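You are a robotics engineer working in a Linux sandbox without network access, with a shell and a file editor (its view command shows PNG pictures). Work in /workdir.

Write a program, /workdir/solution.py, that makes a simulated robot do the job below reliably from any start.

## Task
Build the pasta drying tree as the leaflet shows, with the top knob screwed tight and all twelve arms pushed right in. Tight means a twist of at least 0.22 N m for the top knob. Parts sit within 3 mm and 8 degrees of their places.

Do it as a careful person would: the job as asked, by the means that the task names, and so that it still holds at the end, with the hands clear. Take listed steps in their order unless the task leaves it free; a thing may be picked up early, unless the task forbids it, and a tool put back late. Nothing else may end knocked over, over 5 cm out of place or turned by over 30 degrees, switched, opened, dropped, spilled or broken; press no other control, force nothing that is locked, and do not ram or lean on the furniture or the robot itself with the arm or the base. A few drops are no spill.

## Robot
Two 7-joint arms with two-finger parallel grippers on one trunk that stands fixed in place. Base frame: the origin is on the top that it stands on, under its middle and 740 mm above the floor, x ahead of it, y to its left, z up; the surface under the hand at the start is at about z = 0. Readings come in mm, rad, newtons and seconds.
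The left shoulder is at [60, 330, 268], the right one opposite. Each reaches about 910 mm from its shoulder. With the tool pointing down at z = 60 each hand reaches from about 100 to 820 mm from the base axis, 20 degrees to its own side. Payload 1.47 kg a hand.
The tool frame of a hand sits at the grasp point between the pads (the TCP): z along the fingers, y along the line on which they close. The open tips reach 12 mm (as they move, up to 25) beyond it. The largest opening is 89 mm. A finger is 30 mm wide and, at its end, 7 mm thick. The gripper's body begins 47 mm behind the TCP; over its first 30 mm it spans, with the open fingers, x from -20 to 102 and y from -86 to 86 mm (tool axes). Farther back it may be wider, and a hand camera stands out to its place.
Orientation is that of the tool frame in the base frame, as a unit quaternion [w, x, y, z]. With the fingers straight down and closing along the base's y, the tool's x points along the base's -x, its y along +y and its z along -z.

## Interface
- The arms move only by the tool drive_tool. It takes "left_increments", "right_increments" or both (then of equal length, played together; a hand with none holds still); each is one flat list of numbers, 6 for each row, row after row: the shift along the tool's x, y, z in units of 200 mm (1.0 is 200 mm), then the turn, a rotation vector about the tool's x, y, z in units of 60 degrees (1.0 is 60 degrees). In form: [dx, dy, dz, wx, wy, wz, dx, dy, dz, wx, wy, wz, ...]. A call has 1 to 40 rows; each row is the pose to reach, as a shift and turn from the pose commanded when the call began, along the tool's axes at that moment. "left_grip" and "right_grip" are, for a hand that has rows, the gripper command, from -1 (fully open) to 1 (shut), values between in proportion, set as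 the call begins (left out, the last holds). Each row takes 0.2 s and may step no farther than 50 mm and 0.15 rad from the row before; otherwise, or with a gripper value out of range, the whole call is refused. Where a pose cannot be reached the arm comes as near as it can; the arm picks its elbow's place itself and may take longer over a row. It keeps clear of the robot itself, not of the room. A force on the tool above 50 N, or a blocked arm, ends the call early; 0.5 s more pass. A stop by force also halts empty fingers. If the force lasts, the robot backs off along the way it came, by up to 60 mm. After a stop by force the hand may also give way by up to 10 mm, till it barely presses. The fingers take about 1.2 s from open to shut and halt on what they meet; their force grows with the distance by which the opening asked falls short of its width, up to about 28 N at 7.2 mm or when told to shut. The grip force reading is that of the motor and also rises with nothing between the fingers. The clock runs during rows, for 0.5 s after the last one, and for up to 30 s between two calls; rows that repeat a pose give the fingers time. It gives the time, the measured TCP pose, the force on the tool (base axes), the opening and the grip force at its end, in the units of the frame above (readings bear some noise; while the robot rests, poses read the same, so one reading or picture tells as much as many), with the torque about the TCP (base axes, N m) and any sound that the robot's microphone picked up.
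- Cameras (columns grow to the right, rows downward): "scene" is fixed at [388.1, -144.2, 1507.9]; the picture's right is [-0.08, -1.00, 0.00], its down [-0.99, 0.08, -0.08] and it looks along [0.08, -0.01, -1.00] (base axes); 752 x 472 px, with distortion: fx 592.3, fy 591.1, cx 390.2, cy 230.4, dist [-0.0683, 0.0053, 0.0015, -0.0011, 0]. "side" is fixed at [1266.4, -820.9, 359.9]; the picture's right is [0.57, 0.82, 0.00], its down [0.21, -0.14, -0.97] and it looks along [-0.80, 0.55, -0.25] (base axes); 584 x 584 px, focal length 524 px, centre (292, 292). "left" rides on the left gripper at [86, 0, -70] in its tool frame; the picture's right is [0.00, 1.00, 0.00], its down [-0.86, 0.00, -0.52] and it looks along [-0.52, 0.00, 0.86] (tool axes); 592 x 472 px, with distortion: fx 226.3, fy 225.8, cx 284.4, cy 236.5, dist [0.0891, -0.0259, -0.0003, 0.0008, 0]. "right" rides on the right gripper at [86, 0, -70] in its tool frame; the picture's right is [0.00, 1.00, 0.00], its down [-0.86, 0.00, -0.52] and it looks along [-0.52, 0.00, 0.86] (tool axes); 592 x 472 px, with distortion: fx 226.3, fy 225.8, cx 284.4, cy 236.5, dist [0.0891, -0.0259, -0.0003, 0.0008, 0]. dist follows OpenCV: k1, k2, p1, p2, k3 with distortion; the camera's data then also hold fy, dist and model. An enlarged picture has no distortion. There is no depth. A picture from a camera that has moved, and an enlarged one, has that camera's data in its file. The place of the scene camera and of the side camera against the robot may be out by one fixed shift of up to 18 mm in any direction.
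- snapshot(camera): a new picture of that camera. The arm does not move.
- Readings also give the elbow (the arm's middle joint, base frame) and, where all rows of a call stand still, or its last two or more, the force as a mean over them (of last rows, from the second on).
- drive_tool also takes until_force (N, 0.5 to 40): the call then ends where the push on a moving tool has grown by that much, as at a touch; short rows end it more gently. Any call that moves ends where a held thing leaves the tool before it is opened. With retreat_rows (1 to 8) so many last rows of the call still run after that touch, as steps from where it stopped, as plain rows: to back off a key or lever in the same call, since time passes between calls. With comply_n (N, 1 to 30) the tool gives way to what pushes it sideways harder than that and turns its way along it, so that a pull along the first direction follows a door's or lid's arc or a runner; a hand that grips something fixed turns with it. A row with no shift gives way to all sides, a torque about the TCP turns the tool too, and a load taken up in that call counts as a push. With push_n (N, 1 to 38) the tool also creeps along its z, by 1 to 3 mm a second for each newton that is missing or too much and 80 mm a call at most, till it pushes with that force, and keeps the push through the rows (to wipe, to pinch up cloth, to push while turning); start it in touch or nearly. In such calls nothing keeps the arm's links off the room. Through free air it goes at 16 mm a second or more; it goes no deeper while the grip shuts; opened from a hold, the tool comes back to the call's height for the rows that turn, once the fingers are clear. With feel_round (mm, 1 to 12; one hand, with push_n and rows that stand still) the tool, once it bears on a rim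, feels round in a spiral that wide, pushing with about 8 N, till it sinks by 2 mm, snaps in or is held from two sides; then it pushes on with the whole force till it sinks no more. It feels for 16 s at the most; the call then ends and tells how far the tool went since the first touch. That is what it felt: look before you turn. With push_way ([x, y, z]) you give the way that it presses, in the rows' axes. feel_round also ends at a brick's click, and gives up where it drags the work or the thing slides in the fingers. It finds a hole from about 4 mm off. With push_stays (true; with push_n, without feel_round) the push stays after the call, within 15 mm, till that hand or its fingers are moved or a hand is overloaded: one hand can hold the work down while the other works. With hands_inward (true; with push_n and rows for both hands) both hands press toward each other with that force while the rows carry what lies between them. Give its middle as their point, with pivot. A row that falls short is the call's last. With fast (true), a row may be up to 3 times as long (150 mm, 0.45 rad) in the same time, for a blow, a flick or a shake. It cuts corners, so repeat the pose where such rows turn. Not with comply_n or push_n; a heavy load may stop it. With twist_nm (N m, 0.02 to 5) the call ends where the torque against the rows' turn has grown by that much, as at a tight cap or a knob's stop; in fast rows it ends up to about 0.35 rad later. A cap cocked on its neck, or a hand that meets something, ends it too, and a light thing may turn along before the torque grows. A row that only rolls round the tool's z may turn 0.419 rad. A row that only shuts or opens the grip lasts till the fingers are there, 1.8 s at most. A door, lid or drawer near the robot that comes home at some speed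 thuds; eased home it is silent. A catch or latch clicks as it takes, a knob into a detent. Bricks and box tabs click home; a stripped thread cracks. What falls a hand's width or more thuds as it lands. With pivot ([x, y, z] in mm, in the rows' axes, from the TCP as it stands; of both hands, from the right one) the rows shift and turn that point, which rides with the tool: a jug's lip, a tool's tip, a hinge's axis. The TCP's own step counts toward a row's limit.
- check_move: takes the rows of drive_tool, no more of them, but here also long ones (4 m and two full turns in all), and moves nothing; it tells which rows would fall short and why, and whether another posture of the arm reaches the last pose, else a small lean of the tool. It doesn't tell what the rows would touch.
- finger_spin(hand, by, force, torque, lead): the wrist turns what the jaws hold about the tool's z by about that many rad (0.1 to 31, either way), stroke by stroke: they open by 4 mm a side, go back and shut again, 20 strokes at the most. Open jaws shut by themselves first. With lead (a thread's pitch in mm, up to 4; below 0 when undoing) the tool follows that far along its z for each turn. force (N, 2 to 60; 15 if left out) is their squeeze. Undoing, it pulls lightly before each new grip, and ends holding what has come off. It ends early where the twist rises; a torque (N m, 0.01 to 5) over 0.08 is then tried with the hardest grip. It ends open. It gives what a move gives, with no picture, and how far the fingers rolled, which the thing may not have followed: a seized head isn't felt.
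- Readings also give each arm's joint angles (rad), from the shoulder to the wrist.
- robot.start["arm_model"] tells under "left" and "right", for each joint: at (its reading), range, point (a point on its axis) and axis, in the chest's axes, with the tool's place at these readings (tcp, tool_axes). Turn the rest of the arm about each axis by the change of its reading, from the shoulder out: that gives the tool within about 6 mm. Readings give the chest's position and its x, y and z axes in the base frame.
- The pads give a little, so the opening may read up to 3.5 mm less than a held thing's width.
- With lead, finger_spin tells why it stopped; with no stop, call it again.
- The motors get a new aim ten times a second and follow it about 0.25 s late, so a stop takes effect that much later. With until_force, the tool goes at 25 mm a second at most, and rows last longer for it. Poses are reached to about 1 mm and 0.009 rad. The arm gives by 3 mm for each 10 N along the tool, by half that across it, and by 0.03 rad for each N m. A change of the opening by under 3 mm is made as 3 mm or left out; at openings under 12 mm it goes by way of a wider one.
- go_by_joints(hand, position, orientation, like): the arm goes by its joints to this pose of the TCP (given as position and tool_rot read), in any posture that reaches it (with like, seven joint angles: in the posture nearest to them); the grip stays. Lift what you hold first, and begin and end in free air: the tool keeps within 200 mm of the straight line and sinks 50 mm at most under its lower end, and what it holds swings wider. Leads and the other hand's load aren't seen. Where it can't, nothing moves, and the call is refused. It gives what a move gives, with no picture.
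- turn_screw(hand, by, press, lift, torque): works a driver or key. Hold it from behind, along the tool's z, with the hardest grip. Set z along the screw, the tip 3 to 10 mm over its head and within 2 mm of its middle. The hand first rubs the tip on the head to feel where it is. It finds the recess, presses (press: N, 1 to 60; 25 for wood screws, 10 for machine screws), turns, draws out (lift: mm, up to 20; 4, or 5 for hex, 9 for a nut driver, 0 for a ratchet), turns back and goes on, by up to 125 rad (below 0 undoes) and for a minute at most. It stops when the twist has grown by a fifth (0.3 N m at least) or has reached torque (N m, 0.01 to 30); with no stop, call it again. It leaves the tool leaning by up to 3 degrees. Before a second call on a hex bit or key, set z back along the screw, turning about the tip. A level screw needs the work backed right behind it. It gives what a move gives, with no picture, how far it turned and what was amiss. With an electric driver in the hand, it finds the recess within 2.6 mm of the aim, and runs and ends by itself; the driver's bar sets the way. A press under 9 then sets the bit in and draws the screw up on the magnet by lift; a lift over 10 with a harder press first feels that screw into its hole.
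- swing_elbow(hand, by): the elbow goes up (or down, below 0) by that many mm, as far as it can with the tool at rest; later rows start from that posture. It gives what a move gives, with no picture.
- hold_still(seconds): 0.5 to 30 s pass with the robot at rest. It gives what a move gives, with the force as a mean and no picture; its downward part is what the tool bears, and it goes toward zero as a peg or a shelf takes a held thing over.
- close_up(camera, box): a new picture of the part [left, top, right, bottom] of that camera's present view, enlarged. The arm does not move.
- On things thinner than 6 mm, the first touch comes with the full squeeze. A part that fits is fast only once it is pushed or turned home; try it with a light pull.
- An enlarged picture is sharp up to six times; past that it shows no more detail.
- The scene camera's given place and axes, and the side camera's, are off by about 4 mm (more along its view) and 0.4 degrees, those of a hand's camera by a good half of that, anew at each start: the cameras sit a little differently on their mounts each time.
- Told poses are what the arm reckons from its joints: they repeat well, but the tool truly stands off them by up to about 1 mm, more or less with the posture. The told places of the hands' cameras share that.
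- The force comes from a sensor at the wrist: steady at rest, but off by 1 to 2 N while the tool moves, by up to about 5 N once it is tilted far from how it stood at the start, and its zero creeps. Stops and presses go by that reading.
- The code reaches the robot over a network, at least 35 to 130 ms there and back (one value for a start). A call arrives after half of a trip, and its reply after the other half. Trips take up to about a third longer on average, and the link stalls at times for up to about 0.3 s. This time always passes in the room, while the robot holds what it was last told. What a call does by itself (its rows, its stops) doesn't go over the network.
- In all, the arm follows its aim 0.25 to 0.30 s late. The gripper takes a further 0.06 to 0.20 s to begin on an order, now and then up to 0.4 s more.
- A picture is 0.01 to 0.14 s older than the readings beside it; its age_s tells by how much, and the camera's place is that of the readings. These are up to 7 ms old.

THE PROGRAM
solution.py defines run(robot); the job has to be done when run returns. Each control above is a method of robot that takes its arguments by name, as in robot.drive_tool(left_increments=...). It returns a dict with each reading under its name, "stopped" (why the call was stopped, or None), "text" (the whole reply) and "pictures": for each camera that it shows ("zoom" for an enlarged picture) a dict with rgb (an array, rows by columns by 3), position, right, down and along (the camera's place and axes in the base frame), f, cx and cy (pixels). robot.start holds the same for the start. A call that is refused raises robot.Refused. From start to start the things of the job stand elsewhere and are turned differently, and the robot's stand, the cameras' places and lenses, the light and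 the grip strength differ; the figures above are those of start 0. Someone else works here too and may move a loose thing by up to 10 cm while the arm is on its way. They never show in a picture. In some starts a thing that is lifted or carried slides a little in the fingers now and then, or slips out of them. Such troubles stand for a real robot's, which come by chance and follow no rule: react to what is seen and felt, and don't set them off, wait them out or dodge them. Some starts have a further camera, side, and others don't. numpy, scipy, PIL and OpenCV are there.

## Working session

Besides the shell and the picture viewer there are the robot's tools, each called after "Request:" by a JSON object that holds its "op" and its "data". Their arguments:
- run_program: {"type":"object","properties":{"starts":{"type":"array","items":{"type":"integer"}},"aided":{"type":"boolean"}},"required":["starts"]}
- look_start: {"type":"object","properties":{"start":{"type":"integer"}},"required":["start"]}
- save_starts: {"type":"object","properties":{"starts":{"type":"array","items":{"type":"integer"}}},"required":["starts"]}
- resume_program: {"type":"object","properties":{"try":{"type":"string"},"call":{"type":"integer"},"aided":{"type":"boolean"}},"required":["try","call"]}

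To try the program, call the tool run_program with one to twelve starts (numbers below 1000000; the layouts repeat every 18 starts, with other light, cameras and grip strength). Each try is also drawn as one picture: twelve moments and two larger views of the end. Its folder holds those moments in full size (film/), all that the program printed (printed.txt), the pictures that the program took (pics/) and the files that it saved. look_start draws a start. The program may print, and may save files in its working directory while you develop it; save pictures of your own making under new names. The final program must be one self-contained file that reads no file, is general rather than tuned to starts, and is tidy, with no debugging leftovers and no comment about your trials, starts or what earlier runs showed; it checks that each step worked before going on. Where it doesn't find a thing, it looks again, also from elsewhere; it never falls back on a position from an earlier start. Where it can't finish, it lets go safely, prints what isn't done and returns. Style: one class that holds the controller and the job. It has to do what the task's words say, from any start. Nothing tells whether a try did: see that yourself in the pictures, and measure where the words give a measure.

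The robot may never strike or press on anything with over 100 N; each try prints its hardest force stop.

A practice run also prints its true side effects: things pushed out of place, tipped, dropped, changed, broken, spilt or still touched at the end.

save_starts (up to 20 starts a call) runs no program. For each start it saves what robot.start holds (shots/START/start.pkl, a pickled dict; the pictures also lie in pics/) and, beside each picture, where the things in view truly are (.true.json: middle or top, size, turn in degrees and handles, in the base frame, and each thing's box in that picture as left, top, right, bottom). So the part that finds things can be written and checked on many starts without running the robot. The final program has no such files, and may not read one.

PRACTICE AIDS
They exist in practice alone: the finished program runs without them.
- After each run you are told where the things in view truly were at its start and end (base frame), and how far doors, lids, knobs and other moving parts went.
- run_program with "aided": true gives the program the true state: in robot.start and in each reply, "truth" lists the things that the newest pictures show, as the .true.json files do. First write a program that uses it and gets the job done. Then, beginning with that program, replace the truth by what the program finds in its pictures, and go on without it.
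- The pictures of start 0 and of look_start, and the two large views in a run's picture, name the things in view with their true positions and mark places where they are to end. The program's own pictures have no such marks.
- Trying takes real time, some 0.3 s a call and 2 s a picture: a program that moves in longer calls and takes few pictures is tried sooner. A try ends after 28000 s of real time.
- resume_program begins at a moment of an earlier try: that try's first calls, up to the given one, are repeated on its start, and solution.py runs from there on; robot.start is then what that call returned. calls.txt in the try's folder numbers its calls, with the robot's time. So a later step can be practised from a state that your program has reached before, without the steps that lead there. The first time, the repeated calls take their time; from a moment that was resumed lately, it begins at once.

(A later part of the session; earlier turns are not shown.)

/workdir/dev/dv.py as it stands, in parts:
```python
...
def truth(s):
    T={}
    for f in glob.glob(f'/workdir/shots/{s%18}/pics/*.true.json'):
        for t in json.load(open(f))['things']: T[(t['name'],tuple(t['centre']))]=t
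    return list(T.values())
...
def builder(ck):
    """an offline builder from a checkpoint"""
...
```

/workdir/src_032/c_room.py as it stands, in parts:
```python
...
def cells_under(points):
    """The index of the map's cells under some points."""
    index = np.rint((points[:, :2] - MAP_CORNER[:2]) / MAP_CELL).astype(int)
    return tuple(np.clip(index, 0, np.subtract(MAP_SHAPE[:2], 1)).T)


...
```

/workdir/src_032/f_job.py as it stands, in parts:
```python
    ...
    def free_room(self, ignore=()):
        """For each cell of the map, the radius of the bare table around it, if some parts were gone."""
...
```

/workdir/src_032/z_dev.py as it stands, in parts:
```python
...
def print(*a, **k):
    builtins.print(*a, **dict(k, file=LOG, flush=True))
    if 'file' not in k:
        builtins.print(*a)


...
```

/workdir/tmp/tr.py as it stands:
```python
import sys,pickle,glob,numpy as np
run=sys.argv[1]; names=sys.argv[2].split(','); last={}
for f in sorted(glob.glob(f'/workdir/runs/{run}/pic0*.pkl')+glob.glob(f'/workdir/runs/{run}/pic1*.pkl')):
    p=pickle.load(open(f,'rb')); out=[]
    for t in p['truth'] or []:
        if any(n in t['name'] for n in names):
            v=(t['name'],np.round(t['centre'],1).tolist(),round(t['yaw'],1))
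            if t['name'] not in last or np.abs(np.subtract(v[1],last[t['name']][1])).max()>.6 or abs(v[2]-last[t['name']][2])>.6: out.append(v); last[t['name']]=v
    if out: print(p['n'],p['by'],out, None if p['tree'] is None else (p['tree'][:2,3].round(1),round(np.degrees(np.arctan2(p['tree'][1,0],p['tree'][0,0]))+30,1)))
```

```bash
cd /workdir; cat runs/032_start92/printed.txt | head -60; grep -n -v "^ *[0-9]* *    " runs/032_start92/log.txt | cut -c1-220 | head -120
```

```text
Could not stand the foot: the foot is not where it was
Could not fit the post: the tree does not look as it should
Could not stand the foot: the foot is nowhere to be seen
Could not stand the foot: the foot is nowhere to be seen
Could not stand the foot: the foot is nowhere to be seen
Could not fit the post: the tree does not look as it should
Could not stand the foot: the foot is nowhere to be seen
Could not stand the foot: the foot is nowhere to be seen
Could not stand the foot: the foot is nowhere to be seen
Could not fit the post: the tree does not look as it should
Could not stand the foot: the foot is nowhere to be seen
Could not stand the foot: the foot is nowhere to be seen
Could not stand the foot: the foot is nowhere to be seen
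Could not stand the foot: the foot is nowhere to be seen
Could not stand the foot: the foot is nowhere to be seen
Could not fit the post: the tree does not look as it should
Could not stand the foot: the foot is nowhere to be seen
Could not stand the foot: the foot is nowhere to be seen
Could not stand the foot: the foot is nowhere to be seen
Could not stand the foot: the foot is nowhere to be seen
Could not stand the foot: the foot is nowhere to be seen
Could not stand the foot: the foot is nowhere to be seen
Could not stand the foot: the foot is nowhere to be seen
Could not stand the foot: the foot is nowhere to be seen
Not done: stand the foot; fit the post; fit the wand; fit the cherry; fit the spacer; fit the walnut; fit the knob; screw the knob tight; push in 12 arms
1:0 0 == look for the parts cpu 1 real 0 mem 90
2:2 2 calibrate left [-1.54 -1.58  1.76] [1.]
3:3 2 calibrate right [-1.78  0.92 -0.  ] [1.]
4:9 7 glance [150. -40.   0.] right 1.1
5:17 18   found [('foot', 0.95), ('wand', 0.89), ('post', 0.83), ('arm', 0.96), ('arm', 0.97), ('arm', 0.93), ('arm', 0.99), ('arm', 0.96), ('arm', 0.91), ('spacer', 0.71), ('knob', 0.92)]
6:17 18 glance [ 200. -500.    0.] right 0.71
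7:25 33   found [('cherry', 0.75), ('wand', 0.81), ('post', 0.86), ('walnut', 1.0), ('arm', 0.97), ('arm', 0.95), ('arm', 0.97), ('arm', 0.94), ('arm', 0.94), ('arm', 0.76)]
8:25 33 loose [('arm', [84.0, -495.0, 6.0], 0.96), ('arm', [109.0, 90.0, 22.0], 0.98), ('arm', [167.0, -534.0, 22.0], 0.97), ('arm', [172.0, 160.0, 6.0], 0.93), ('arm', [201.0, -545.0, 22.0], 0.94), ('arm', [209.0, 156.0
9:25 33 == stand the foot cpu 12 real 70 mem 335
10:25 33 site [260.  30.   0.] 17.0 13.34 92.2
11:25 33 site [230.  10.   0.] 18.23 13.91 92.2
12:25 33 site [260.  70.   0.] 18.13 15.07 100.0
13:25 33   takes arm True None [('left', 2.6), ('right', 1.6)]
14:33 50 measure arm [280.1  139.54  22.  ] [82.95  0.  ] [0.98, 0.67] (0.98, 22.6, -0.9) True
15:36 57 take right arm [-0.55  0.17 -0.43] 11.6
16:38 59 put_away right right arm [ 180. -730.    6.]
17:44 71   hold right arm 0.53 0.73 [ 0.12  0.06  1.01 -0.03 -0.69 -0.  ] tip [-0.08  0.06  1.91] SLID
18:46 75   ! drive_tool stopped in row 10 (right hand): the force on the tool changed by as much as was asked
19:48 78   takes arm True None [('left', 2.8), ('right', 1.4)]
20:55 90 measure arm [243.59 144.2   22.  ] [82.87  0.  ] [0.93, 0.63] (0.95, 21.1, 0.1) True
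21:58 96 take right arm [-0.26  0.33 -0.53] 11.6
22:60 98 put_away right right arm [ 110. -760.    6.]
23:65 107   hold right arm 0.68 0.72 [ 0.33 -0.03  0.96  0.01  0.22  0.  ] tip [ 0.39 -0.03  0.67] 
24:67 111   ! drive_tool stopped in row 9 (right hand): the force on the tool changed by as much as was asked
25:69 115   takes arm True None [('left', 2.8), ('right', 1.6)]
26:76 125 measure arm [207.02 148.7   22.  ] [83.05  0.  ] [0.88, 0.52] (0.94, 21.2, -0.1) True
27:79 132 take right arm [-0.21 -0.06  0.17] 11.6
28:81 135 put_away right right arm [  10. -750.    6.]
29:86 144   hold right arm 0.87 0.87 [ 0.1   0.22  0.32 -0.1   0.95  0.  ] tip [ 0.35  0.25 -0.93] 
30:88 148   ! drive_tool stopped in row 9 (right hand): the force on the tool changed by as much as was asked
31:90 152   takes arm True None [('left', 1.4), ('right', 1.9)]
32:95 158 measure arm [315.54 135.12  22.  ] [82.87  0.  ] [0.89, 0.58] (0.9, 21.2, 0.1) True
33:98 164 take left arm [ 0.3  -1.01  0.57] 11.6
34:100 167 put_away left left arm [300. 340.   6.]
35:106 174   hold left arm 0.72 0.75 [-0.61  0.3  -0.63 -0.18 -0.64  0.  ] tip [-0.78  0.35  0.2 ] 
36:108 178   ! drive_tool stopped in row 9 (left hand): the force on the tool changed by as much as was asked
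37:110 182   takes foot True {'left': 0.938255933897967, 'right': 1.1018092031943487} [('left', 5.6), ('right', 6.4)]
38:116 190 measure foot [  10.91 -164.23   22.  ] [62.66  0.  ] [0.93] False True
39:119 197 take left foot [ 0.65  0.29 -1.  ] 40.5
40:129 218   ! drive_tool stopped in row 7 (left hand): the force on the tool changed by as much as was asked
41:132 221 measure foot [268.2   29.68  22.  ] [61.34  0.  ] [0.37] False True
42:Could not stand the foot: the foot is not where it was
43:132 221 == stand the foot cpu 19 real 247 mem 335
44:132 221 glance [270.  80.   0.] left 0.58
45:139 228   found [('foot', 0.68), ('wand', 0.81), ('post', 0.79), ('arm', 0.95), ('arm', 0.87), ('arm', 0.75)]
46:139 228 glance [270.  50.   0.] left 0.14
47:144 236   found [('wand', 0.87), ('arm', 0.95), ('arm', 0.88), ('arm', 0.84)]
48:144 236 glance [210. 650.   0.] left 1.12
49:150 247   found []
50:150 247 glance [-160. -540.    0.] right 1.46
51:158 259   found [('walnut', 0.88), ('arm', 0.98), ('arm', 0.92)]
52:158 259 glance [-170.   50.    0.] left 4.52
53:165 269   found [('arm', 0.95)]
54:165 269 site [262.57  29.84   0.  ] 4.15 1.65 99.0
55:165 269 site [230.  10.   0.] 7.71 4.71 98.99
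56:165 269 == bring far parts nearer cpu 36 real 301 mem 335
57:165 269 == fit the post cpu 37 real 302 mem 335
58:165 269   takes post False {'left': 0.40167126107918677, 'right': 1.0396042070553064} [('left', 1.8), ('right', 2.6)]
59:165 269   takes post True None [('left', 1.4), ('right', 2.5)]
60:165 269   takes post False {'left': 0.40167126107918677, 'right': 1.0396042070553064} [('left', 1.8), ('right', 2.6)]
61:171 282 measure post [ 266.89 -190.97   30.2 ] [65.69  0.  ] [0.91, 0.49, 0.63, 0.47] (0.91, 30.0, 0.0) True
62:174 290 take left post [-0.75  0.02  0.03] 27.9
63:181 299   hold left post 0.89 0.88 [-0.04  0.4   0.7   2.13 -0.06  1.65] tip [-0.1  -0.19  0.77] 
64:181 299   locate left [ 0.35 -0.2   0.1 ] [-0.    0.   -3.43] [0.36 0.88]
65:Could not fit the post: the tree does not look as it should
66:181 299 == stand the foot cpu 38 real 325 mem 335
67:181 299 glance [270.  30.   0.] right 1.09
68:190 313   found [('wand', 0.89), ('wand', 0.93), ('arm', 0.95), ('arm', 0.98), ('arm', 0.84)]
69:190 313 glance [260.  40.   0.] right 0.18
70:195 320   found [('wand', 0.91), ('arm', 0.92), ('arm', 0.99)]
71:195 320 glance [220. 560.   0.] right 2.79
72:200 327   found [('arm', 0.81), ('arm', 0.8)]
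73:200 327 glance [ 240. -890.    0.] right 1.67
74:207 335   found [('arm', 0.97), ('arm', 0.93)]
75:207 335 glance [-90. -30.   0.] right 5.53
76:214 346   found [('wand', 0.82), ('wand', 0.71), ('arm', 0.83), ('spacer', 0.81), ('knob', 0.88)]
77:214 346 glance [-100.  450.    0.] right 2.82
78:222 359   found []
79:222 359 glance [  60. -540.    0.] right 1.18
80:229 371   found [('cherry', 0.87), ('post', 0.7), ('walnut', 0.91), ('arm', 0.87), ('arm', 0.95), ('arm', 0.9), ('arm', 0.94), ('arm', 0.96), ('arm', 0.79), ('arm', 0.76)]
81:229 371 glance [-100.  810.    0.] left inf
82:229 371 glance [-100.  810.    0.] right inf
83:229 371 glance [270.  30.   0.] right 0.39
84:235 382   found [('wand', 0.84), ('arm', 0.93), ('arm', 1.0), ('arm', 0.82)]
85:Could not stand the foot: the foot is nowhere to be seen
86:235 382 == stand the foot cpu 64 real 434 mem 356
87:235 382 glance [120. 760.   0.] left inf
88:235 382 glance [120. 760.   0.] right inf
89:235 382 glance [-80. -10.   0.] right 5.82
90:240 389   found [('arm', 1.0), ('arm', 0.88), ('spacer', 0.79), ('knob', 0.86)]
91:240 389 glance [-140.  800.    0.] left inf
92:240 389 glance [-140.  800.    0.] right inf
93:240 389 glance [210. 770.   0.] left inf
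94:240 389 glance [210. 770.   0.] right inf
95:240 389 glance [-10. 660.   0.] right 3.96
96:245 398 no route left [-0.48  1.18  2.65  1.25 -1.34  2.67 -0.95] False
97:252 407 no route left [-0.44  1.2   2.69  1.25 -1.39  2.71  1.16] False
98:262 422 no route left [-0.08  1.11 -2.52  1.27  1.19  2.54 -1.79] False
99:268 430   ! drive_tool right hand out of reach, approached as far as the arm can: row 2 (row 2: the arm would meet the other arm; short by 6.0 mm and 0.0 rad)
100:269 430   found []
101:269 430 glance [-70.   0.   0.] right 6.79
102:276 439   found [('arm', 0.91), ('spacer', 0.69), ('knob', 0.95)]
103:276 439 glance [270. 840.   0.] left inf
104:276 439 glance [270. 840.   0.] right inf
105:276 439 glance [-160.  860.    0.] left inf
106:276 439 glance [-160.  860.    0.] right inf
107:276 439 glance [ 50. 940.   0.] left inf
108:276 439 glance [ 50. 940.   0.] right inf
109:Could not stand the foot: the foot is nowhere to be seen
110:276 439 == stand the foot cpu 74 real 502 mem 356
111:276 439 glance [ -80. -560.    0.] right 0.96
112:284 450   found [('cherry', 0.86), ('walnut', 0.89), ('arm', 0.82), ('arm', 0.93), ('arm', 0.9), ('arm', 1.0), ('arm', 0.97)]
113:284 450 glance [-60.  10.   0.] right 6.07
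114:290 459   found [('arm', 0.88), ('spacer', 0.7), ('knob', 0.82)]
115:290 459 glance [290. 790.   0.] left inf
116:290 459 glance [290. 790.   0.] right inf
117:290 459 glance [-170.  780.    0.] left inf
118:290 459 glance [-170.  780.    0.] right inf
119:290 459 glance [ 60. 940.   0.] left inf
120:290 459 glance [ 60. 940.   0.] right inf
```

```bash
cd /workdir; ls runs/032_start92/ | grep -v -E "^(ck|pic[0-9]|ent|fit)" ; ls runs/032_start92/pics | head -20; ls runs/032_start92/film; ls runs/032_start92/fit* | head; python3 tmp/tr.py 032_start92 2>&1 | head -50
```

```text
calls.txt
film
film.png
log.txt
pics
printed.txt
solution.py
000_left.json
000_left.png
000_right.json
000_right.png
000_scene.json
000_scene.png
000_side.json
000_side.png
002_left.json
002_left.png
003_right.json
003_right.png
004_left.json
004_left.png
006_left.json
006_left.png
007_right.json
007_right.png
010_right.json
010_right.png
00_0s.png
01_52s.png
02_100s.png
03_158s.png
04_247s.png
05_387s.png
06_595s.png
07_735s.png
08_910s.png
09_1120s.png
10_1382s.png
11_1632s.png
runs/032_start92/fit0033_1.jpg
runs/032_start92/fit0044_2.jpg
runs/032_start92/fit0055_3.jpg
runs/032_start92/fit0065_4.jpg
runs/032_start92/fit0076_5.jpg
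runs/032_start92/fit0086_6.jpg
runs/032_start92/fit0095_7.jpg
runs/032_start92/fit0106_8.jpg
runs/032_start92/fit0116_9.jpg
runs/032_start92/fit0132_0.jpg
Traceback (most recent call last):
  File "/workdir/tmp/tr.py", line 2, in <module>
    run=sys.argv[1]; names=sys.argv[2].split(','); last={}
                           ~~~~~~~~^^^
IndexError: list index out of range
```

View /workdir/runs/032_start92/pics/000_scene.png

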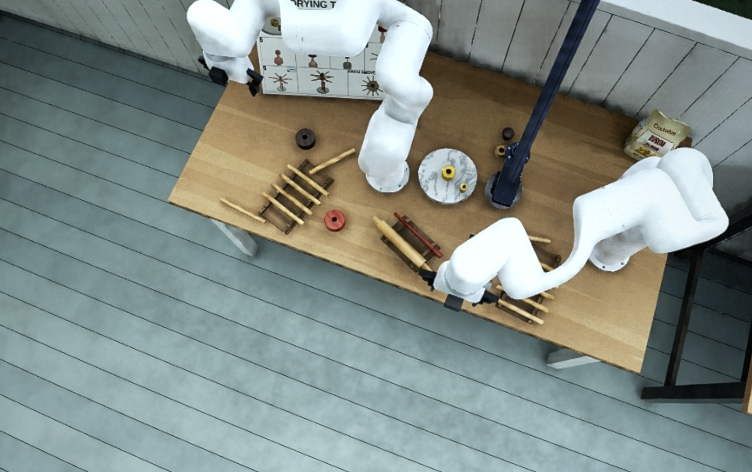

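View /workdir/runs/032_start92/film.png

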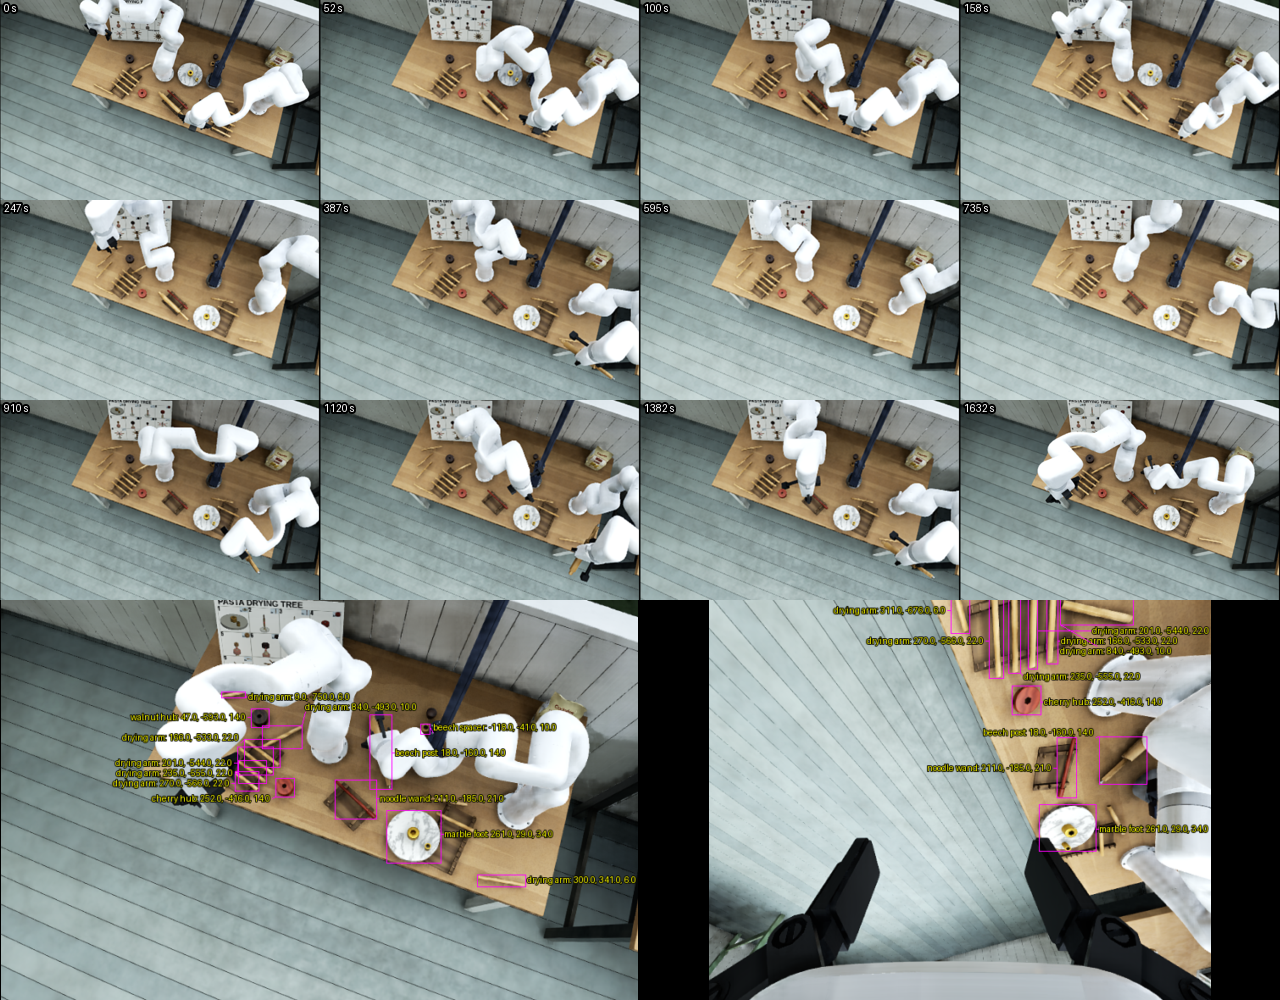

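```bash
cd /workdir; cat tmp/room.py; sed -n 8p runs/032_start92/log.txt; for d in runs/*_start20 runs/*_start56 runs/*_start2 runs/*_start74; do echo $d; grep -E "site|measure foot" $d/log.txt 2>/dev/null | head -8; tail -1 $d/printed.txt; done
```

```text
"""room.py out ck... : top views of cloud heights, height map, table and arms"""
import sys; sys.path.insert(0,'/workdir/dev')
from dv import *
ims=[]
for ck in sys.argv[2:]:
    b,G=builder(ck); H=G.height_map(b.cloud,b.known); S=3
    im=np.zeros(H.shape+(3,),np.uint8)+40; im[b.table]=(60,90,110); im[(b.bare>0)&b.table]=(70,130,160)
    col=cv2.applyColorMap(np.uint8(np.clip(H/700,0,1)*255),cv2.COLORMAP_JET); im[H>0]=col[H>0]; im[H>1000]=(90,0,90)
    im=cv2.resize(im,None,fx=S,fy=S,interpolation=cv2.INTER_NEAREST)
    def px(p): return (int((p[1]-G.MAP_CORNER[1]+5)/10*S),int((p[0]-G.MAP_CORNER[0]+5)/10*S))
    for p in b.cloud[(b.cloud[:,2]>65)&(b.cloud[:,2]<700)][::8]:
        u=px(p)
        if 0<=u[1]<im.shape[0] and 0<=u[0]<im.shape[1]: im[u[1],u[0]]=255
    for h in G.HANDS:
        for c in b.as_capsules(h,b.joints(h)): cv2.circle(im,px(c[3:]),int(c[6]/10*S),(0,255,0),1)
    for n,T,c in b.loose: cv2.line(im,px(T[:3,3]),px(G.put(T,G.UP*G.length(n))),(0,0,255),4)
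    ims.append(im[::-1,::-1])
k=min(len(ims),3); ims+=[ims[0]*0]*(-len(ims)%k); cv2.imwrite(sys.argv[1],np.vstack([np.hstack(ims[i:i+k]) for i in range(0,len(ims),k)]))
25 33 loose [('arm', [84.0, -495.0, 6.0], 0.96), ('arm', [109.0, 90.0, 22.0], 0.98), ('arm', [167.0, -534.0, 22.0], 0.97), ('arm', [172.0, 160.0, 6.0], 0.93), ('arm', [201.0, -545.0, 22.0], 0.94), ('arm', [209.0, 156.0, 6.0], 0.9), ('arm', [236.0, -556.0, 22.0], 0.94), ('arm', [246.0, 151.0, 6.0], 0.94), ('arm', [271.0, -567.0, 22.0], 0.93), ('arm', [283.0, 147.0, 6.0], 0.93), ('arm', [312.0, -677.0, 22.0], 0.73), ('arm', [320.0, 142.0, 6.0], 0.88), ('cherry', [254.0, -417.0, 14.0], 0.75), ('foot', [11.0, -163.0, 22.0], 0.93), ('knob', [-175.0, -38.0, 15.0], 0.86), ('post', [266.0, -189.0, 30.0], 0.81), ('spacer', [-118.0, -40.0, 10.0], 0.66), ('walnut', [48.0, -594.0, 14.0], 0.98), ('wand', [211.0, -182.0, 20.0], 0.88)]
runs/013_start20
left (400, 80, 420) True [ 0.457 -0.29   0.117  1.782  0.031  1.651  1.274] 2.1 43.1
runs/027_start56
55 82 site [ 100. -120.    0.] inf 2.75 [1.  1.2 1.9 inf inf inf inf inf inf inf inf inf inf inf inf]
55 82 site [   8.26 -161.66    0.  ] inf 0.0 [inf inf inf 5.3 5.2 inf inf inf inf inf inf inf inf inf inf]
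55 82 site [  60. -140.    0.] inf 2.64 [ 1.1  1.5  1.8  4.2  inf  inf  inf  inf  inf  inf  inf  inf  inf 10.1  inf]
55 82 site [ -40. -160.    0.] inf 2.62 [inf inf inf inf 2.7 inf inf inf inf inf inf inf inf inf inf]
55 82 site [-20. 160.   0.] inf 3.31 [inf inf inf inf inf inf inf inf 2.3 3.3 3.7 inf inf inf inf]
55 82 site [ -80. -160.    0.] inf 2.72 [inf inf inf inf inf inf inf inf inf inf inf inf inf inf inf]
55 82 site [-120.  120.    0.] inf 3.27 [inf inf inf inf inf inf inf inf inf inf inf inf inf inf inf]
55 82 site [-60. 160.   0.] inf 3.32 [inf inf inf inf inf inf inf inf inf 1.7 inf inf inf inf inf]
Not done: fit the spacer; fit the walnut; fit the knob; screw the knob tight; push in 12 arms
runs/*_start2
runs/*_start74tail: cannot open 'runs/*_start2/printed.txt' for reading: No such file or directory
tail: cannot open 'runs/*_start74/printed.txt' for reading: No such file or directory
```

```bash
cd /workdir; cat src/c_find.py src/c_room.py; cat dev/dv.py
```

```text
def tint(picture, points):
    """Lightness, redness and blueness at some points, as logarithms."""
    red, green, blue = np.moveaxis(sample(picture['log'], pixels(picture, points)), -1, 0)
    return np.stack([green, red - green, blue - green], -1)


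def top_view(picture, middle, radius, height):
    """The tints of a level square in cells of 2 mm, which cells are seen well, and the cells' places."""
    span = np.arange(-radius, radius, 2.)
    places = np.stack([*np.meshgrid(middle[0] + span, middle[1] + span, indexing='ij'), np.full((len(span),) * 2, height)], -1)
    coarse = places[2::4, 2::4]
    seen = in_sight(picture, coarse) & (unit(coarse - picture['eye'][:3, 3])[..., 2] < -.62)
    return tint(picture, places), cv2.resize(np.uint8(seen), (len(span),) * 2, interpolation=cv2.INTER_NEAREST) > 0, places


def peaks(score, least, apart):
    """The highest local maxima of an array, highest first."""
    tops = np.argwhere((score > least) & (score == ndimage.maximum_filter(score, apart)))
    return sorted(map(tuple, tops), key=lambda index: -score[index])[:24]


def spot_rods(feature, seen, width, length, beside):
    """Cells and headings of the bars that stand out to both sides all along their length."""
    size, side = feature.shape[::-1], round(beside / 2)
    best, headings = np.zeros(feature.shape), np.zeros(feature.shape)
    for degrees in range(0, 180, 4):
        M = cv2.getRotationMatrix2D((size[0] / 2, size[1] / 2), 90 - degrees, 1)
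        turned = cv2.warpAffine(np.float32(np.dstack([feature, seen])), M, size)
        inner, outer = (cv2.blur(turned[..., 0], (7, n)) for n in (int(width / 8) * 2 + 1, 1))
        ridge = inner - np.maximum(np.roll(outer, side, 0), np.roll(outer, -side, 0))
        score = cv2.blur(np.tanh(1.5 * ridge) * turned[..., 1], (int(length / 4) * 2 + 1, 1))
        score = cv2.warpAffine(score, M, size, flags=cv2.WARP_INVERSE_MAP | cv2.INTER_LINEAR)
        headings[score > best] = degrees * DEG
        best = np.maximum(best, score)
    return [(cell, headings[cell]) for cell in peaks(ndimage.gaussian_filter(best, .7), .4, 9)]


def spot_discs(feature, seen, radii):
    """Cells in the middle of the discs that stand out nearly all round."""
    smooth = cv2.GaussianBlur(feature, (0, 0), .7 + radii[0] / 16)
    inner, outer = (np.array([np.roll(smooth, np.rint(heading(k * 30 * DEG)[:2] * r / 2).astype(int), (0, 1))
                              for k in range(12)]) for r in radii)
    return [(cell, 0.) for cell in peaks(np.sort(inner - outer, 0)[1:7].mean(0) * seen, .4, int(radii[1]))]


def bulk(name):
    """The two ends and the radius of a part's largest piece."""
    return max(SHAPES[name]['solids'], key=lambda solid: (solid[1] - solid[0]) * solid[2] ** 2)[:3]


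def length(name):
    return SHAPES[name]['solids'][-1][1]


def middle(name, T):
    return put(T, UP * length(name) / 2)



def short_of(name, T, distance):
    """The tool's pose on its way to take a part at T: rods are neared from above, other parts along the fingers.

    A hand that leans far for an arm comes in at a slant, which keeps it under the arms of the tree."""
    back = 1 if name not in RODS else .65 * (name == 'arm' and T[2, 2] > -.8)
    return shift(z=(1 - back) * distance) @ T @ shift(z=-back * distance)


def capsule(name, T):
    """A capsule that roughly covers a part."""
    return np.r_[put(T, [4 * UP, (length(name) - 4) * UP]).ravel(), max(solid[2] for solid in SHAPES[name]['solids'])]


def envelope(tree, hubs):
    """Capsules for the whole trunk and for the circles on which the arms of so many hubs end."""
    rims = [put(tree, rim(158, False, 12)[0] + z * UP) for z in (223, 271)[:hubs]]
    return np.vstack([capsule(name, tree @ SEATS[name]) for name in SEATS]
                     + [np.c_[ring, np.roll(ring, 1, 0), np.full(12, 8)] for ring in rims])


def in_the_way(part, sites):
    """Tells whether a loose part lies too near to each of some sites for the foot."""
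    return capsule_gaps(sites, capsule(*part[:2])[None] * (1, 1, 0, 1, 1, 0, 1)) < 105


def cover(name):
    """Balls that cover a part, as rows of centre and radius."""
    if name == 'foot':
        return np.c_[rim(70, False, 18)[0] + 9 * UP, np.full(18, 17)]
    return np.array([(0, 0, z, radius + 2) for low, high, radius, _, _ in SHAPES[name]['solids']
                     for z in np.linspace(low, high, int((high - low) / max(radius, 10)) + 3)[1:-1]])


def lying(name, T, x):
    """Moves a part on the table: across and along, about the vertical and, where x goes on, by height and pitch."""
    x, half = np.r_[x, 0, 0], shift(z=length(name) / 2)
    about = turn(y=x[2]) @ turn(x=x[4]) if name in RODS else turn(z=x[2])
    return shift(*(x[0] * T[:3, 0] + x[1] * np.cross(T[:3, 0], UP) + x[3] * UP)) @ T @ half @ about @ inv(half)


def looks_like(picture, name, T, ends=False):
    """Tells whether a part's colour differs from its surroundings as it should, with wood all round."""
    weights, contrast, _, radii, _ = LOOKS[name]
    low, high, radius = bulk(name)
    if name in RODS:
        high = length(name) if name == 'wand' else high
        rings = [np.linspace((x, 0, low + 4), (x, 0, high - 4), 36) for x in (0, radii[1], -radii[1])]
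    else:
        rings = [rim(r, False, 36)[0] + UP * high for r in radii]
    far = rim(length(name) / 2 + 20 if name in RODS else radius + 22, False, 36)[0]
    points = np.array([put(T, ring) for ring in rings] + [far + middle(name, T)])
    tints, seen = tint(picture, points), in_sight(picture, points)
    shown = seen[:-1].all(0)
    if shown.mean() < .4 or not seen[-1].any() or np.percentile((tints[-1] @ (0, 1, -1))[seen[-1]], 65) < .25:
        return False
    if name in RODS and np.median((tints[0] @ (0, 1, -1))[shown]) < .25:
        return False
    step = ((tints[0] - tints[1:-1]) @ weights).mean(0)[shown] / contrast
    return np.percentile(step, 40) > .55 and (not ends or min(step[:3].mean(), step[-3:].mean()) > .2)


def find_parts(picture, names, centre, radius):
    """Lists name, pose and certainty of the loose parts that a picture shows, around a point."""
    tints, seen, places = top_view(picture, centre, radius, 20.)
    eye, found = picture['eye'][:3, 3], []
    for name in (name for name in LOOKS if name in names):
        weights, contrast, heights, radii, least = LOOKS[name]
        low, high, size = bulk(name)
        feature = np.float32(tints @ weights) / contrast
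        spots = spot_rods(feature, seen, 2 * size, high - low, radii[1]) if name in RODS else spot_discs(feature, seen, radii)
        for cell, angle in spots:
            if found and capsule_gaps(places[cell][None], np.array([capsule(*f[:2]) for f in found])) < 4:
                continue
            guesses = []
            for height in heights:
                at = eye + (places[cell] - eye) * (eye[2] - height) / (eye[2] - 20)
                ways = (1,) if name == 'arm' else (1, -1)
                guesses += [level(at, way * heading(angle)) @ shift(z=-(low + high) / 2) for way in ways
                            ] if name in RODS else [shift(*at[:2])]
            if name == 'foot':
                ring = put(guesses[0], rim(62, False, 72)[0] + 36 * UP)
                yellow = ndimage.uniform_filter1d(-tint(picture, ring[None])[0, :, 2], 3, mode='wrap')
                guesses = [guesses[0] @ turn(z=(np.argmax(yellow) + .5) * 5 * DEG)]
            fits = []
            for guess in (guess for guess in guesses if looks_like(picture, name, guess)):
                sigma = [2.2, 7, .04] if name in RODS else [5, 5, .05 if name == 'foot' else .3]
                x, share = fit(lambda x: [(SHAPES[name], lying(name, guess, x), picture)], sigma)
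                T = lying(name, guess, x)
                fits += [(share[0], T)] * bool(looks_like(picture, name, T, name in RODS))
            share, T = max(fits, key=lambda f: f[0], default=(0, None))
            if share > least:
                around = outline(SHAPES[name], put(inv(T), eye))[0]
                shown = in_sight(picture, put(T, np.vstack([around, UP * [[-8], [length(name) + 8]]]))).mean()
                if shown > (.999 if name in RODS + ('foot',) else .6):
                    found.append((name, T, share - .6 * (1 - shown)))
    return found


def stereo(a, b):
    """The points that two pictures, taken side by side, show alike."""
    base = b['eye'][:3, 3] - a['eye'][:3, 3]
    x = unit(base)
    y = unit(np.cross(a['eye'][:3, 2], x))
    focus, width, height, most = 240., 640, 500, 112
    u, v = np.meshgrid(np.arange(width + most, dtype=float), np.arange(height, dtype=float))
    rays = np.dstack([(u - most - width / 2) / focus, (v - height / 2) / focus, np.ones_like(u)]) @ [x, y, np.cross(x, y)]
    views = [sample(cv2.GaussianBlur(p['rgb'], (0, 0), .7), pixels(p, p['eye'][:3, 3] + 100 * rays)) for p in (a, b)]
    apart = cv2.StereoSGBM_create(0, most, 5, P1=600, P2=4000, disp12MaxDiff=1, uniquenessRatio=10, speckleWindowSize=150,
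                                  speckleRange=1, mode=cv2.STEREO_SGBM_MODE_SGBM_3WAY).compute(*views) / 16
    grey = [np.float32(view.mean(2)) for view in views]
    first, second = (cv2.Sobel(g, cv2.CV_32F, 1, 0) / 8 for g in (grey[0], sample(grey[1], np.dstack([u - apart, v]))))
    both, power, other = (cv2.blur(p, (7, 7)) for p in (first * second, first ** 2, second ** 2))
    sure = (apart > 12) & (both > .8 * np.sqrt(np.abs(power * other))) & (power > .3)
    points = a['eye'][:3, 3] + rays[sure] * (focus * np.linalg.norm(base) / apart[sure])[:, None]
    for picture in (a, b):
        wide = dict(picture, blockers=picture['blockers'] * [1, 1, 1, 1.3])
        points = points[in_sight(wide, points + 15 * unit(points - picture['eye'][:3, 3]))]
    return points


def cells_under(points):
    """The index of the map's cells under some points."""
    index = np.rint((points[:, :2] - MAP_CORNER[:2]) / MAP_CELL).astype(int)
    return tuple(np.clip(index, 0, np.subtract(MAP_SHAPE[:2], 1)).T)


def plain_cells(picture, table):
    """The cells of the map in which a picture shows the table's own colour and no sharp edge."""
    tints = np.array([tint(picture, MAP + (x, y, 0)) for x in (-6, -2, 2, 6) for y in (-6, -2, 2, 6)])
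    usual = np.abs(tints.mean(0) - np.median(tints[0][table], 0)) < (.45, .15, .15)
    return usual.all(2) & (np.ptp(tints[..., 0], axis=0) < .22)


def cell_counts(points):
    """How many points lie over each cell of the map."""
    bounds = [MAP_CORNER[i] + MAP_CELL * (np.arange(MAP_SHAPE[i] + 1) - .5) for i in (0, 1)]
    return np.histogram2d(points[:, 0], points[:, 1], bounds)[0]


def hull(cells):
    """The convex hull of some cells of the map."""
    filled = np.zeros(cells.shape, np.uint8)
    if cells.any():
        cv2.fillConvexPoly(filled, cv2.convexHull(np.int32(np.argwhere(cells)[:, ::-1])), 1)
    return filled > 0


def level_cells(points, height, tolerance, least):
    """The cells that belong to wide surfaces at some height."""
    dense = ndimage.uniform_filter(cell_counts(points[np.abs(points[:, 2] - height) < tolerance]), 3) > least
    return large(ndimage.binary_opening(dense, iterations=1), 150)


def large(cells, least):
    groups = ndimage.label(ndimage.binary_dilation(cells, iterations=2))[0]
    return cells & (np.bincount(groups.ravel(), cells.ravel())[groups] >= least)


def solid(cells, points):
    """The groups of cells that have points at several heights, or very many: stray matches float at one height."""
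    groups, count = ndimage.label(ndimage.binary_dilation(cells, iterations=2))
    layers = np.histogram2d(groups[cells_under(points)], points[:, 2], [np.arange(count + 2), np.arange(35, 700, 20)])[0]
    return cells & (((layers > 10).sum(1) >= 4) | (layers.sum(1) > 1000))[groups]


def height_map(points, known):
    """The height of what stands taller than the loose parts. A wall may stand wherever no table or floor was seen."""
    tall = points[(points[:, 2] > 65) & (points[:, 2] < 700)]
    above, below = (ndimage.gaussian_filter(cell_counts(p), 1) for p in (tall, points[np.abs(points[:, 2] - 10) < 30]))
    heights = np.zeros(MAP_SHAPE[:2])
    for z in range(65, 700, 15):
        heights[ndimage.gaussian_filter(cell_counts(tall[tall[:, 2] > z]), 1) > 1.2] = z + 15
    heights *= solid(large((heights > 0) & (above > below), 30), points)
    heights = ndimage.grey_dilation(ndimage.grey_closing(heights, 7), 3)
    seen = hull(level_cells(points, 0, 12, 2) | level_cells(points, FLOOR, 60, 1))
    seen = ndimage.distance_transform_edt(np.pad(seen, 1))[1:-1, 1:-1] > 6.5
    return np.where(hull(seen | known), heights, 2000)
"""offline helpers"""
import sys,pickle,glob,json,time
import numpy as np, cv2
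np.set_printoptions(precision=2,suppress=True,linewidth=220)
def load(*files):
    g={}
    for f in files: exec(compile(open('/workdir/src/'+f).read(),f,'exec'),g)
    return g
def truth(s):
    T={}
    for f in glob.glob(f'/workdir/shots/{s%18}/pics/*.true.json'):
        for t in json.load(open(f))['things']: T[(t['name'],tuple(t['centre']))]=t
    return list(T.values())
def pictures(g,s,kind=None):
    """survey pictures of run 013 with calibrated mounts"""
    from types import SimpleNamespace as NS
    G=NS(**g); D=pickle.load(open(f'/workdir/runs/013_start{s}/survey.pkl','rb')); out=[]; M={}
    fb=np.array([(x,sd*51,z,9) for x in(-6,6) for sd in(1,-1) for z in range(-22,14,6)]+[(0,sd*y,z,r) for sd in(1,-1) for y,z,r in((58,-32,20),(70,-48,22))],float)
    for d in D:
        p=d['p']; p['log']=np.log(cv2.GaussianBlur(p['rgb'].astype(np.float32),(0,0),.7)+25); h=d['h']
        if h not in M:
            q=dict(p,eye=G.CAMERA,blockers=np.zeros((0,4))); x,_=G.fit(lambda x:[(G.FINGERS,G.shift(*x),q)],[2,2,2]); M[h]=G.shift(*-x)@G.CAMERA
        u,_,v=np.linalg.svd(np.c_[p['right'],p['down'],p['along']]); p['told']=G.pose(p['position'],u@v)
        p['eye']=d['T']@M[h]; B=[np.c_[G.put(d['T'],fb[:,:3]),fb[:,3]]]
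        for k in G.HANDS:
            t=G.ARM_BALLS*[1,1,G.MIRROR[k][0],1,1]
            t=t[t[:,0]<7] if k==h else np.vstack([t,[(7,0,50,-15,30),(7,0,-50,-15,30)]])
            P,R=G.link_frames(k,d['q'][k]); l=t[:,0].astype(int); B.append(np.c_[P[0,l]+np.einsum('kij,kj->ki',R[0,l],t[:,1:4]),t[:,4]])
        B+=[np.linspace(m[[0,1,2,6]],m[3:],n) for m,n in zip(G.MAST,(2,4,14,5))]
        p['blockers']=np.vstack(B); p['kind']=d['kind']; p['h']=h
        if kind in(None,d['kind']): out.append(p)
    return out
def true_parts(g,s):
    from types import SimpleNamespace as NS
    G=NS(**g); out=[]
    for t in truth(s):
        n=t['name']; c=np.array(t['centre']); a=t['yaw']*G.DEG
        if 'arm' in n: u=G.heading(a); out.append(('arm',G.level(c-75*u,u)))
        elif 'post' in n or 'wand' in n: u=G.heading(a+np.pi/2); out.append((n.split()[1],G.level(c-t['size'][2]/2*u,u)))
        else: out.append(('foot' if 'foot' in n else 'spacer' if 'spacer' in n else n.split()[0],G.shift(c[0],c[1],0)@G.turn(z=a-(30*G.DEG if 'foot' in n else 0))))
    return out
STARTS=[18,19,20,21,22,23,24,25,26,27,28,35]
ALL='a_head.py b_geom.py b_parts.py c_vision.py c_find.py c_room.py'.split()
def builder(ck):
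    """an offline builder from a checkpoint"""
    from types import SimpleNamespace as NS
    g={}; src=''.join(open(f'/workdir/src/{n}.py').read() for n in 'a_head b_geom b_parts c_vision c_find c_room d_robot e_see f_job g_arms h_main'.split())
    exec(compile(src,'all','exec'),g)
    D=pickle.load(open(ck,'rb')); b=g['TreeBuilder'](NS(start=D['now'])); b.__dict__.update(D)
    b.cloud=np.float64(b.cloud)
    for k in ('known','bare','unseen'):
        a=getattr(b,k); a=a*2 if k=='bare' and a.dtype==bool else a; setattr(b,k,np.pad(a,[(0,n-m) for n,m in zip(g['MAP_SHAPE'],a.shape)]))
    if len(b.cloud): b.update_map()
    b.log=lambda *a: print(*a); b.draw=lambda *a: None
    return b,NS(**g)
def dumps(pattern):
    for f in sorted(glob.glob('/workdir/runs/'+pattern)):
        p=pickle.load(open(f,'rb')); p['file']=f; p['log']=np.log(cv2.GaussianBlur(p['rgb'].astype(np.float32),(0,0),.7)+25)
        import os
        e=sorted(glob.glob(f.replace('/pic','/ent')[:-4]+'*'),key=os.path.getmtime); p['ents']=[pickle.load(open(x,'rb')) for x in e]; p['ent']=p['ents'][-1] if e else None
        yield p
```

```bash
cd /workdir; python3 tmp/room.py tmp/r92.png runs/032_start92/ck0025.pkl; cat > tmp/t50.py <<'E'
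import sys; sys.path.insert(0,'/workdir/dev')
from dv import *
b,G=builder('/workdir/runs/032_start92/ck0025.pkl')
for t in truth(2): print(t['name'],t['centre'],t['size'],t['yaw'])
E
python3 tmp/t50.py | sort | uniq
```

```text
beech post [266.0, -191.0, 30.0] [28.0, 28.0, 275.0] -24.0
beech spacer [-118.0, -41.0, 10.0] [32.0, 30.0, 20.0] 116.0
cherry hub [252.0, -416.0, 14.0] [57.0, 58.0, 28.0] -83.0
drying arm [166.0, -533.0, 22.0] [150.0, 12.0, 12.0] 72.0
drying arm [201.0, -544.0, 22.0] [150.0, 12.0, 12.0] 72.0
drying arm [208.0, 148.0, 22.0] [150.0, 12.0, 12.0] 83.0
drying arm [235.0, -555.0, 22.0] [150.0, 12.0, 12.0] 72.0
drying arm [243.0, 144.0, 22.0] [150.0, 12.0, 12.0] 83.0
drying arm [270.0, -566.0, 22.0] [150.0, 12.0, 12.0] 72.0
drying arm [280.0, 139.0, 22.0] [150.0, 12.0, 12.0] 83.0
drying arm [311.0, -676.0, 6.0] [150.0, 12.0, 12.0] 83.0
drying arm [316.0, 135.0, 22.0] [150.0, 12.0, 12.0] 83.0
drying arm [84.0, -493.0, 10.0] [150.0, 12.0, 12.0] 141.0
marble foot [11.0, -164.0, 22.0] [170.0, 170.0, 44.0] 92.0
noodle wand [211.0, -185.0, 21.0] [16.0, 16.0, 180.0] -24.0
walnut hub [47.0, -593.0, 14.0] [58.0, 57.0, 28.0] -88.0
```

View /workdir/tmp/r92.png

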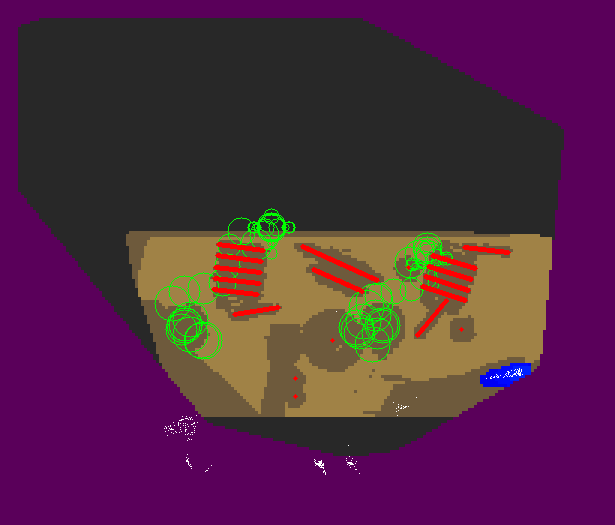

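```bash
cd /workdir; cat > tmp/t50.py <<'E'
import sys; sys.path.insert(0,'/workdir/dev')
from dv import *
b,G=builder('/workdir/runs/032_start92/ck0025.pkl')
foot=[p for p in b.loose if p[0]=='foot'][0]
room=b.free_room([p for p in b.loose if p[0] not in G.RODS])
xs=range(-40,380,20); ys=range(560,-960,-20)
print('     ',' '.join(f'{x:4d}' for x in xs))
for y in ys:
    print(f'{y:5d}',' '.join(f'{room[G.cells_under(np.array([[x,y,0.]]))][0]:4.0f}' for x in xs))
E
python3 tmp/t50.py
```

```text
       -40  -20    0   20   40   60   80  100  120  140  160  180  200  220  240  260  280  300  320  340  360
  560    0    0    0    0    0    0    0    0    0    0    0    0    0    0    0    0    0    0    0    0    0
  540    0    0    0    0    0    0    0    0    0    0    0    0    0    0    0    0    0    0    0    0    0
  520    0    0    0    0    0    0    0    0    0    0    0    0    0    0    0    0    0    0    0    0    0
  500    0    0    0    0    0    0    0    0    0    0    0    0    0    0    0    0    0    0    0    0    0
  480    0    0    0    0    0    0    0    0    0    0    0    0    0   10   10    0    0    0    0    0    0
  460    0    0    0    0    0    0    0    0    0    0   10   10   20   22   22   20   14   10   10    0    0
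  440    0    0    0    0    0    0    0    0    0    0   20   30   36   41   41   40   32   30   22   14    0
  420    0    0    0    0    0    0    0    0    0    0   20   40   54   61   61   58   51   50   40   20    0
  400    0    0    0    0    0    0    0    0    0   14   28   45   63   81   81   76   71   60   40   20    0
  380    0    0    0    0    0    0    0    0    0   20   40   57   72   89  100   95   80   60   40   20    0
  360    0    0    0    0    0    0    0    0    0   20   40   60   80   98  117  100   80   60   40   20    0
  340    0    0    0    0    0    0    0    0    0   20   36   54   73   92  110  100   80   60   40   20    0
  320    0    0    0    0    0    0    0    0    0   10   30   50   70   90   90   92   80   60   40   20    0
  300    0    0    0    0    0    0    0    0    0   10   30   50   70   70   70   73   80   60   40   20    0
  280   10   10    0    0    0    0    0    0   10   22   36   50   50   50   50   54   60   60   40   20    0
  260   22   22   10    0    0    0    0   10   22   36   30   30   30   30   30   36   40   40   40   20    0
  240   36   36   28   20   20   20   20   22   22   20   10   10   10   10   10   20   20   20   28   20    0
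  220   50   54   45   40   40   40   40   22   10    0    0    0    0    0    0    0    0    0   10   10    0
  200   63   72   63   60   50   36   22   14    0    0    0    0    0    0    0    0    0    0    0    0    0
  180   72   89   81   61   41   22   10    0    0    0    0    0    0    0    0    0    0    0    0    0    0
  160   85  100   80   60   40   20    0    0    0   10    0    0    0    0    0    0    0    0    0    0    0
  140   90   90   80   60   40   20    0    0    0    0    0    0    0    0    0    0    0    0    0   10    0
  120   70   70   70   60   40   20    0    0    0    0    0    0    0    0    0    0    0    0    0   10    0
  100   50   50   50   50   45   28   10    0    0    0    0    0    0    0    0    0    0    0    0   10    0
   80   30   30   30   30   32   32   14    0    0    0    0    0    0    0    0    0    0    0    0   10    0
   60   10   10   10   10   14   22   20    0    0   10   14   10   10    0   10    0    0    0   10   20    0
   40    0    0    0    0    0   10   20    0    0   10   30   30   28   20   22   20   20   20   22   20    0
   20    0    0    0    0    0    0   20   10    0   14   32   50   45   40   41   40   40   40   40   20    0
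    0    0    0    0    0    0    0   20   22   20   28   42   58   63   60   61   60   57   45   40   20    0
  -20    0    0    0    0    0    0   20   40   40   45   57   71   78   67   61   57   42   28   20   20    0
  -40    0    0    0    0    0    0   20   40   60   63   72   76   64   50   41   41   28   14    0   14    0
  -60   10   10   10   10   10   14   28   45   63   82   71   58   50   36   22   22   20    0    0   10    0
  -80   30   30   30   30   30   32   42   57   72   72   57   42   32   22   10   10   10    0    0   10    0
 -100   50   50   50   50   50   51   58   71   82   63   45   28   14   10    0    0   10    0    0   10    0
 -120   70   70   70   70   70   71   76   86   76   58   40   20    0    0    0    0    0    0    0   20    0
 -140   90   90   90   90   90   91   95   85   67   50   32   14    0    0    0    0    0    0   10   20    0
 -160  110  110  110  110  104  100   94   78   61   41   22   10    0    0    0    0    0    0   10   20    0
 -180  108  102  100   94   85   81   80   67   50   36   20    0    0    0    0    0    0    0   10   20    0
 -200   89   82   80   76   67   61   60   61   41   22   10    0    0    0    0    0    0    0   20   20    0
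 -220   72   63   60   58   50   41   40   41   40   20    0    0    0    0    0    0    0   10   22   20    0
 -240   54   45   40   40   32   22   20   22   32   20    0    0    0    0    0    0    0   20   36   20    0
 -260   36   28   20   20   14   10    0   10   14   20    0    0    0    0    0    0   10   28   40   20    0
 -280   22   10    0    0    0    0    0    0    0   20   14    0    0    0    0    0   14   32   40   20    0
 -300   10    0    0    0    0    0    0    0    0   10   28   20    0    0    0   14   28   42   40   20    0
 -320    0    0    0    0    0    0    0    0    0   10   30   20    0    0   10   28   42   57   40   20    0
 -340    0    0    0    0    0    0    0    0    0   10   30   28   14   10   22   36   54   60   40   20    0
 -360   10    0    0    0    0    0    0    0    0   10   30   42   32   30   36   50   64   60   40   20    0
 -380   22   10    0    0    0    0    0    0    0   20   36   54   51   50   54   64   78   60   40   20    0
 -400   36   28   14    0    0    0    0   10   14   28   45   60   61   67   71   76   80   60   40   20    0
 -420   54   42   28   20   20   20   20   22   32   40   40   40   41   50   51   58   63   60   40   20    0
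 -440   61   41   22   10    0   10   22   36   28   20   20   20   22   30   32   40   45   51   40   20    0
 -460   60   40   20    0    0    0   10   20   14    0    0    0   10   10   14   20   28   32   40   20    0
 -480   63   45   28   14    0    0    0    0    0    0    0    0    0    0    0    0   10   14   22   20    0
 -500   72   57   42   28   14    0    0    0    0    0    0    0    0    0    0    0    0    0   10   20    0
 -520   76   71   57   42   28   14   10    0    0    0    0    0    0    0    0    0    0    0    0   10    0
 -540   71   85   71   57   42   32   20    0    0    0    0    0    0    0    0    0    0    0    0    0    0
 -560   70   90   85   71   58   40   20    0    0    0    0    0    0    0    0    0    0    0    0   10    0
 -580   67   85   99   81   61   41   22   10    0    0    0    0    0    0    0    0    0    0    0   10    0
 -600   58   76   95   85   67   50   36   22   10    0    0    0    0    0    0    0    0    0    0   10    0
 -620   51   71   89   94   78   64   50   36   22   10   10    0    0    0    0    0    0    0    0   10    0
 -640   45   63   81   98   92   78   64   50   36   30   22   20   14   10    0    0    0    0    0   10    0
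 -660   36   54   73   92  106   92   78   64   54   50   41   40   32   22   20   20   14    0    0   10    0
 -680   30   50   70   89  108  106   92   81   73   67   61   58   50   41   40   40   20    0    0   10    0
 -700   28   45   63   82  102  120  108   98   92   85   81   76   67   61   58   40   20    0    0   10    0
 -720   20   40   58   76   95  114  125  117  112  104  100   94   85   71   51   32   14    0    0   10    0
 -740   14   32   51   71   91  110  117  120  120  120  120  110   90   70   50   30   10    0    0   10    0
 -760   10   30   50   70   90   92   98  100  100  100  102  108   92   73   54   36   22   10   10   10    0
 -780   10   30   50   70   70   73   80   80   80   80   82   89   90   81   64   50   36   30   30   10    0
 -800   10   30   50   50   50   54   60   60   60   60   63   70   70   70   70   64   54   50   30   10    0
 -820   10   28   30   30   30   36   40   40   40   40   45   50   50   50   50   54   60   50   30   10    0
 -840    0   10   10   10   10   20   20   20   20   20   28   30   30   30   30   36   40   40   28   10    0
 -860    0    0    0    0    0    0    0    0    0    0   10   10   10   10   10   20   20   20   20    0    0
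 -880    0    0    0    0    0    0    0    0    0    0    0    0    0    0    0    0    0    0    0    0    0
 -900    0    0    0    0    0    0    0    0    0    0    0    0    0    0    0    0    0    0    0    0    0
 -920    0    0    0    0    0    0    0    0    0    0    0    0    0    0    0    0    0    0    0    0    0
 -940    0    0    0    0    0    0    0    0    0    0    0    0    0    0    0    0    0    0    0    0    0
```

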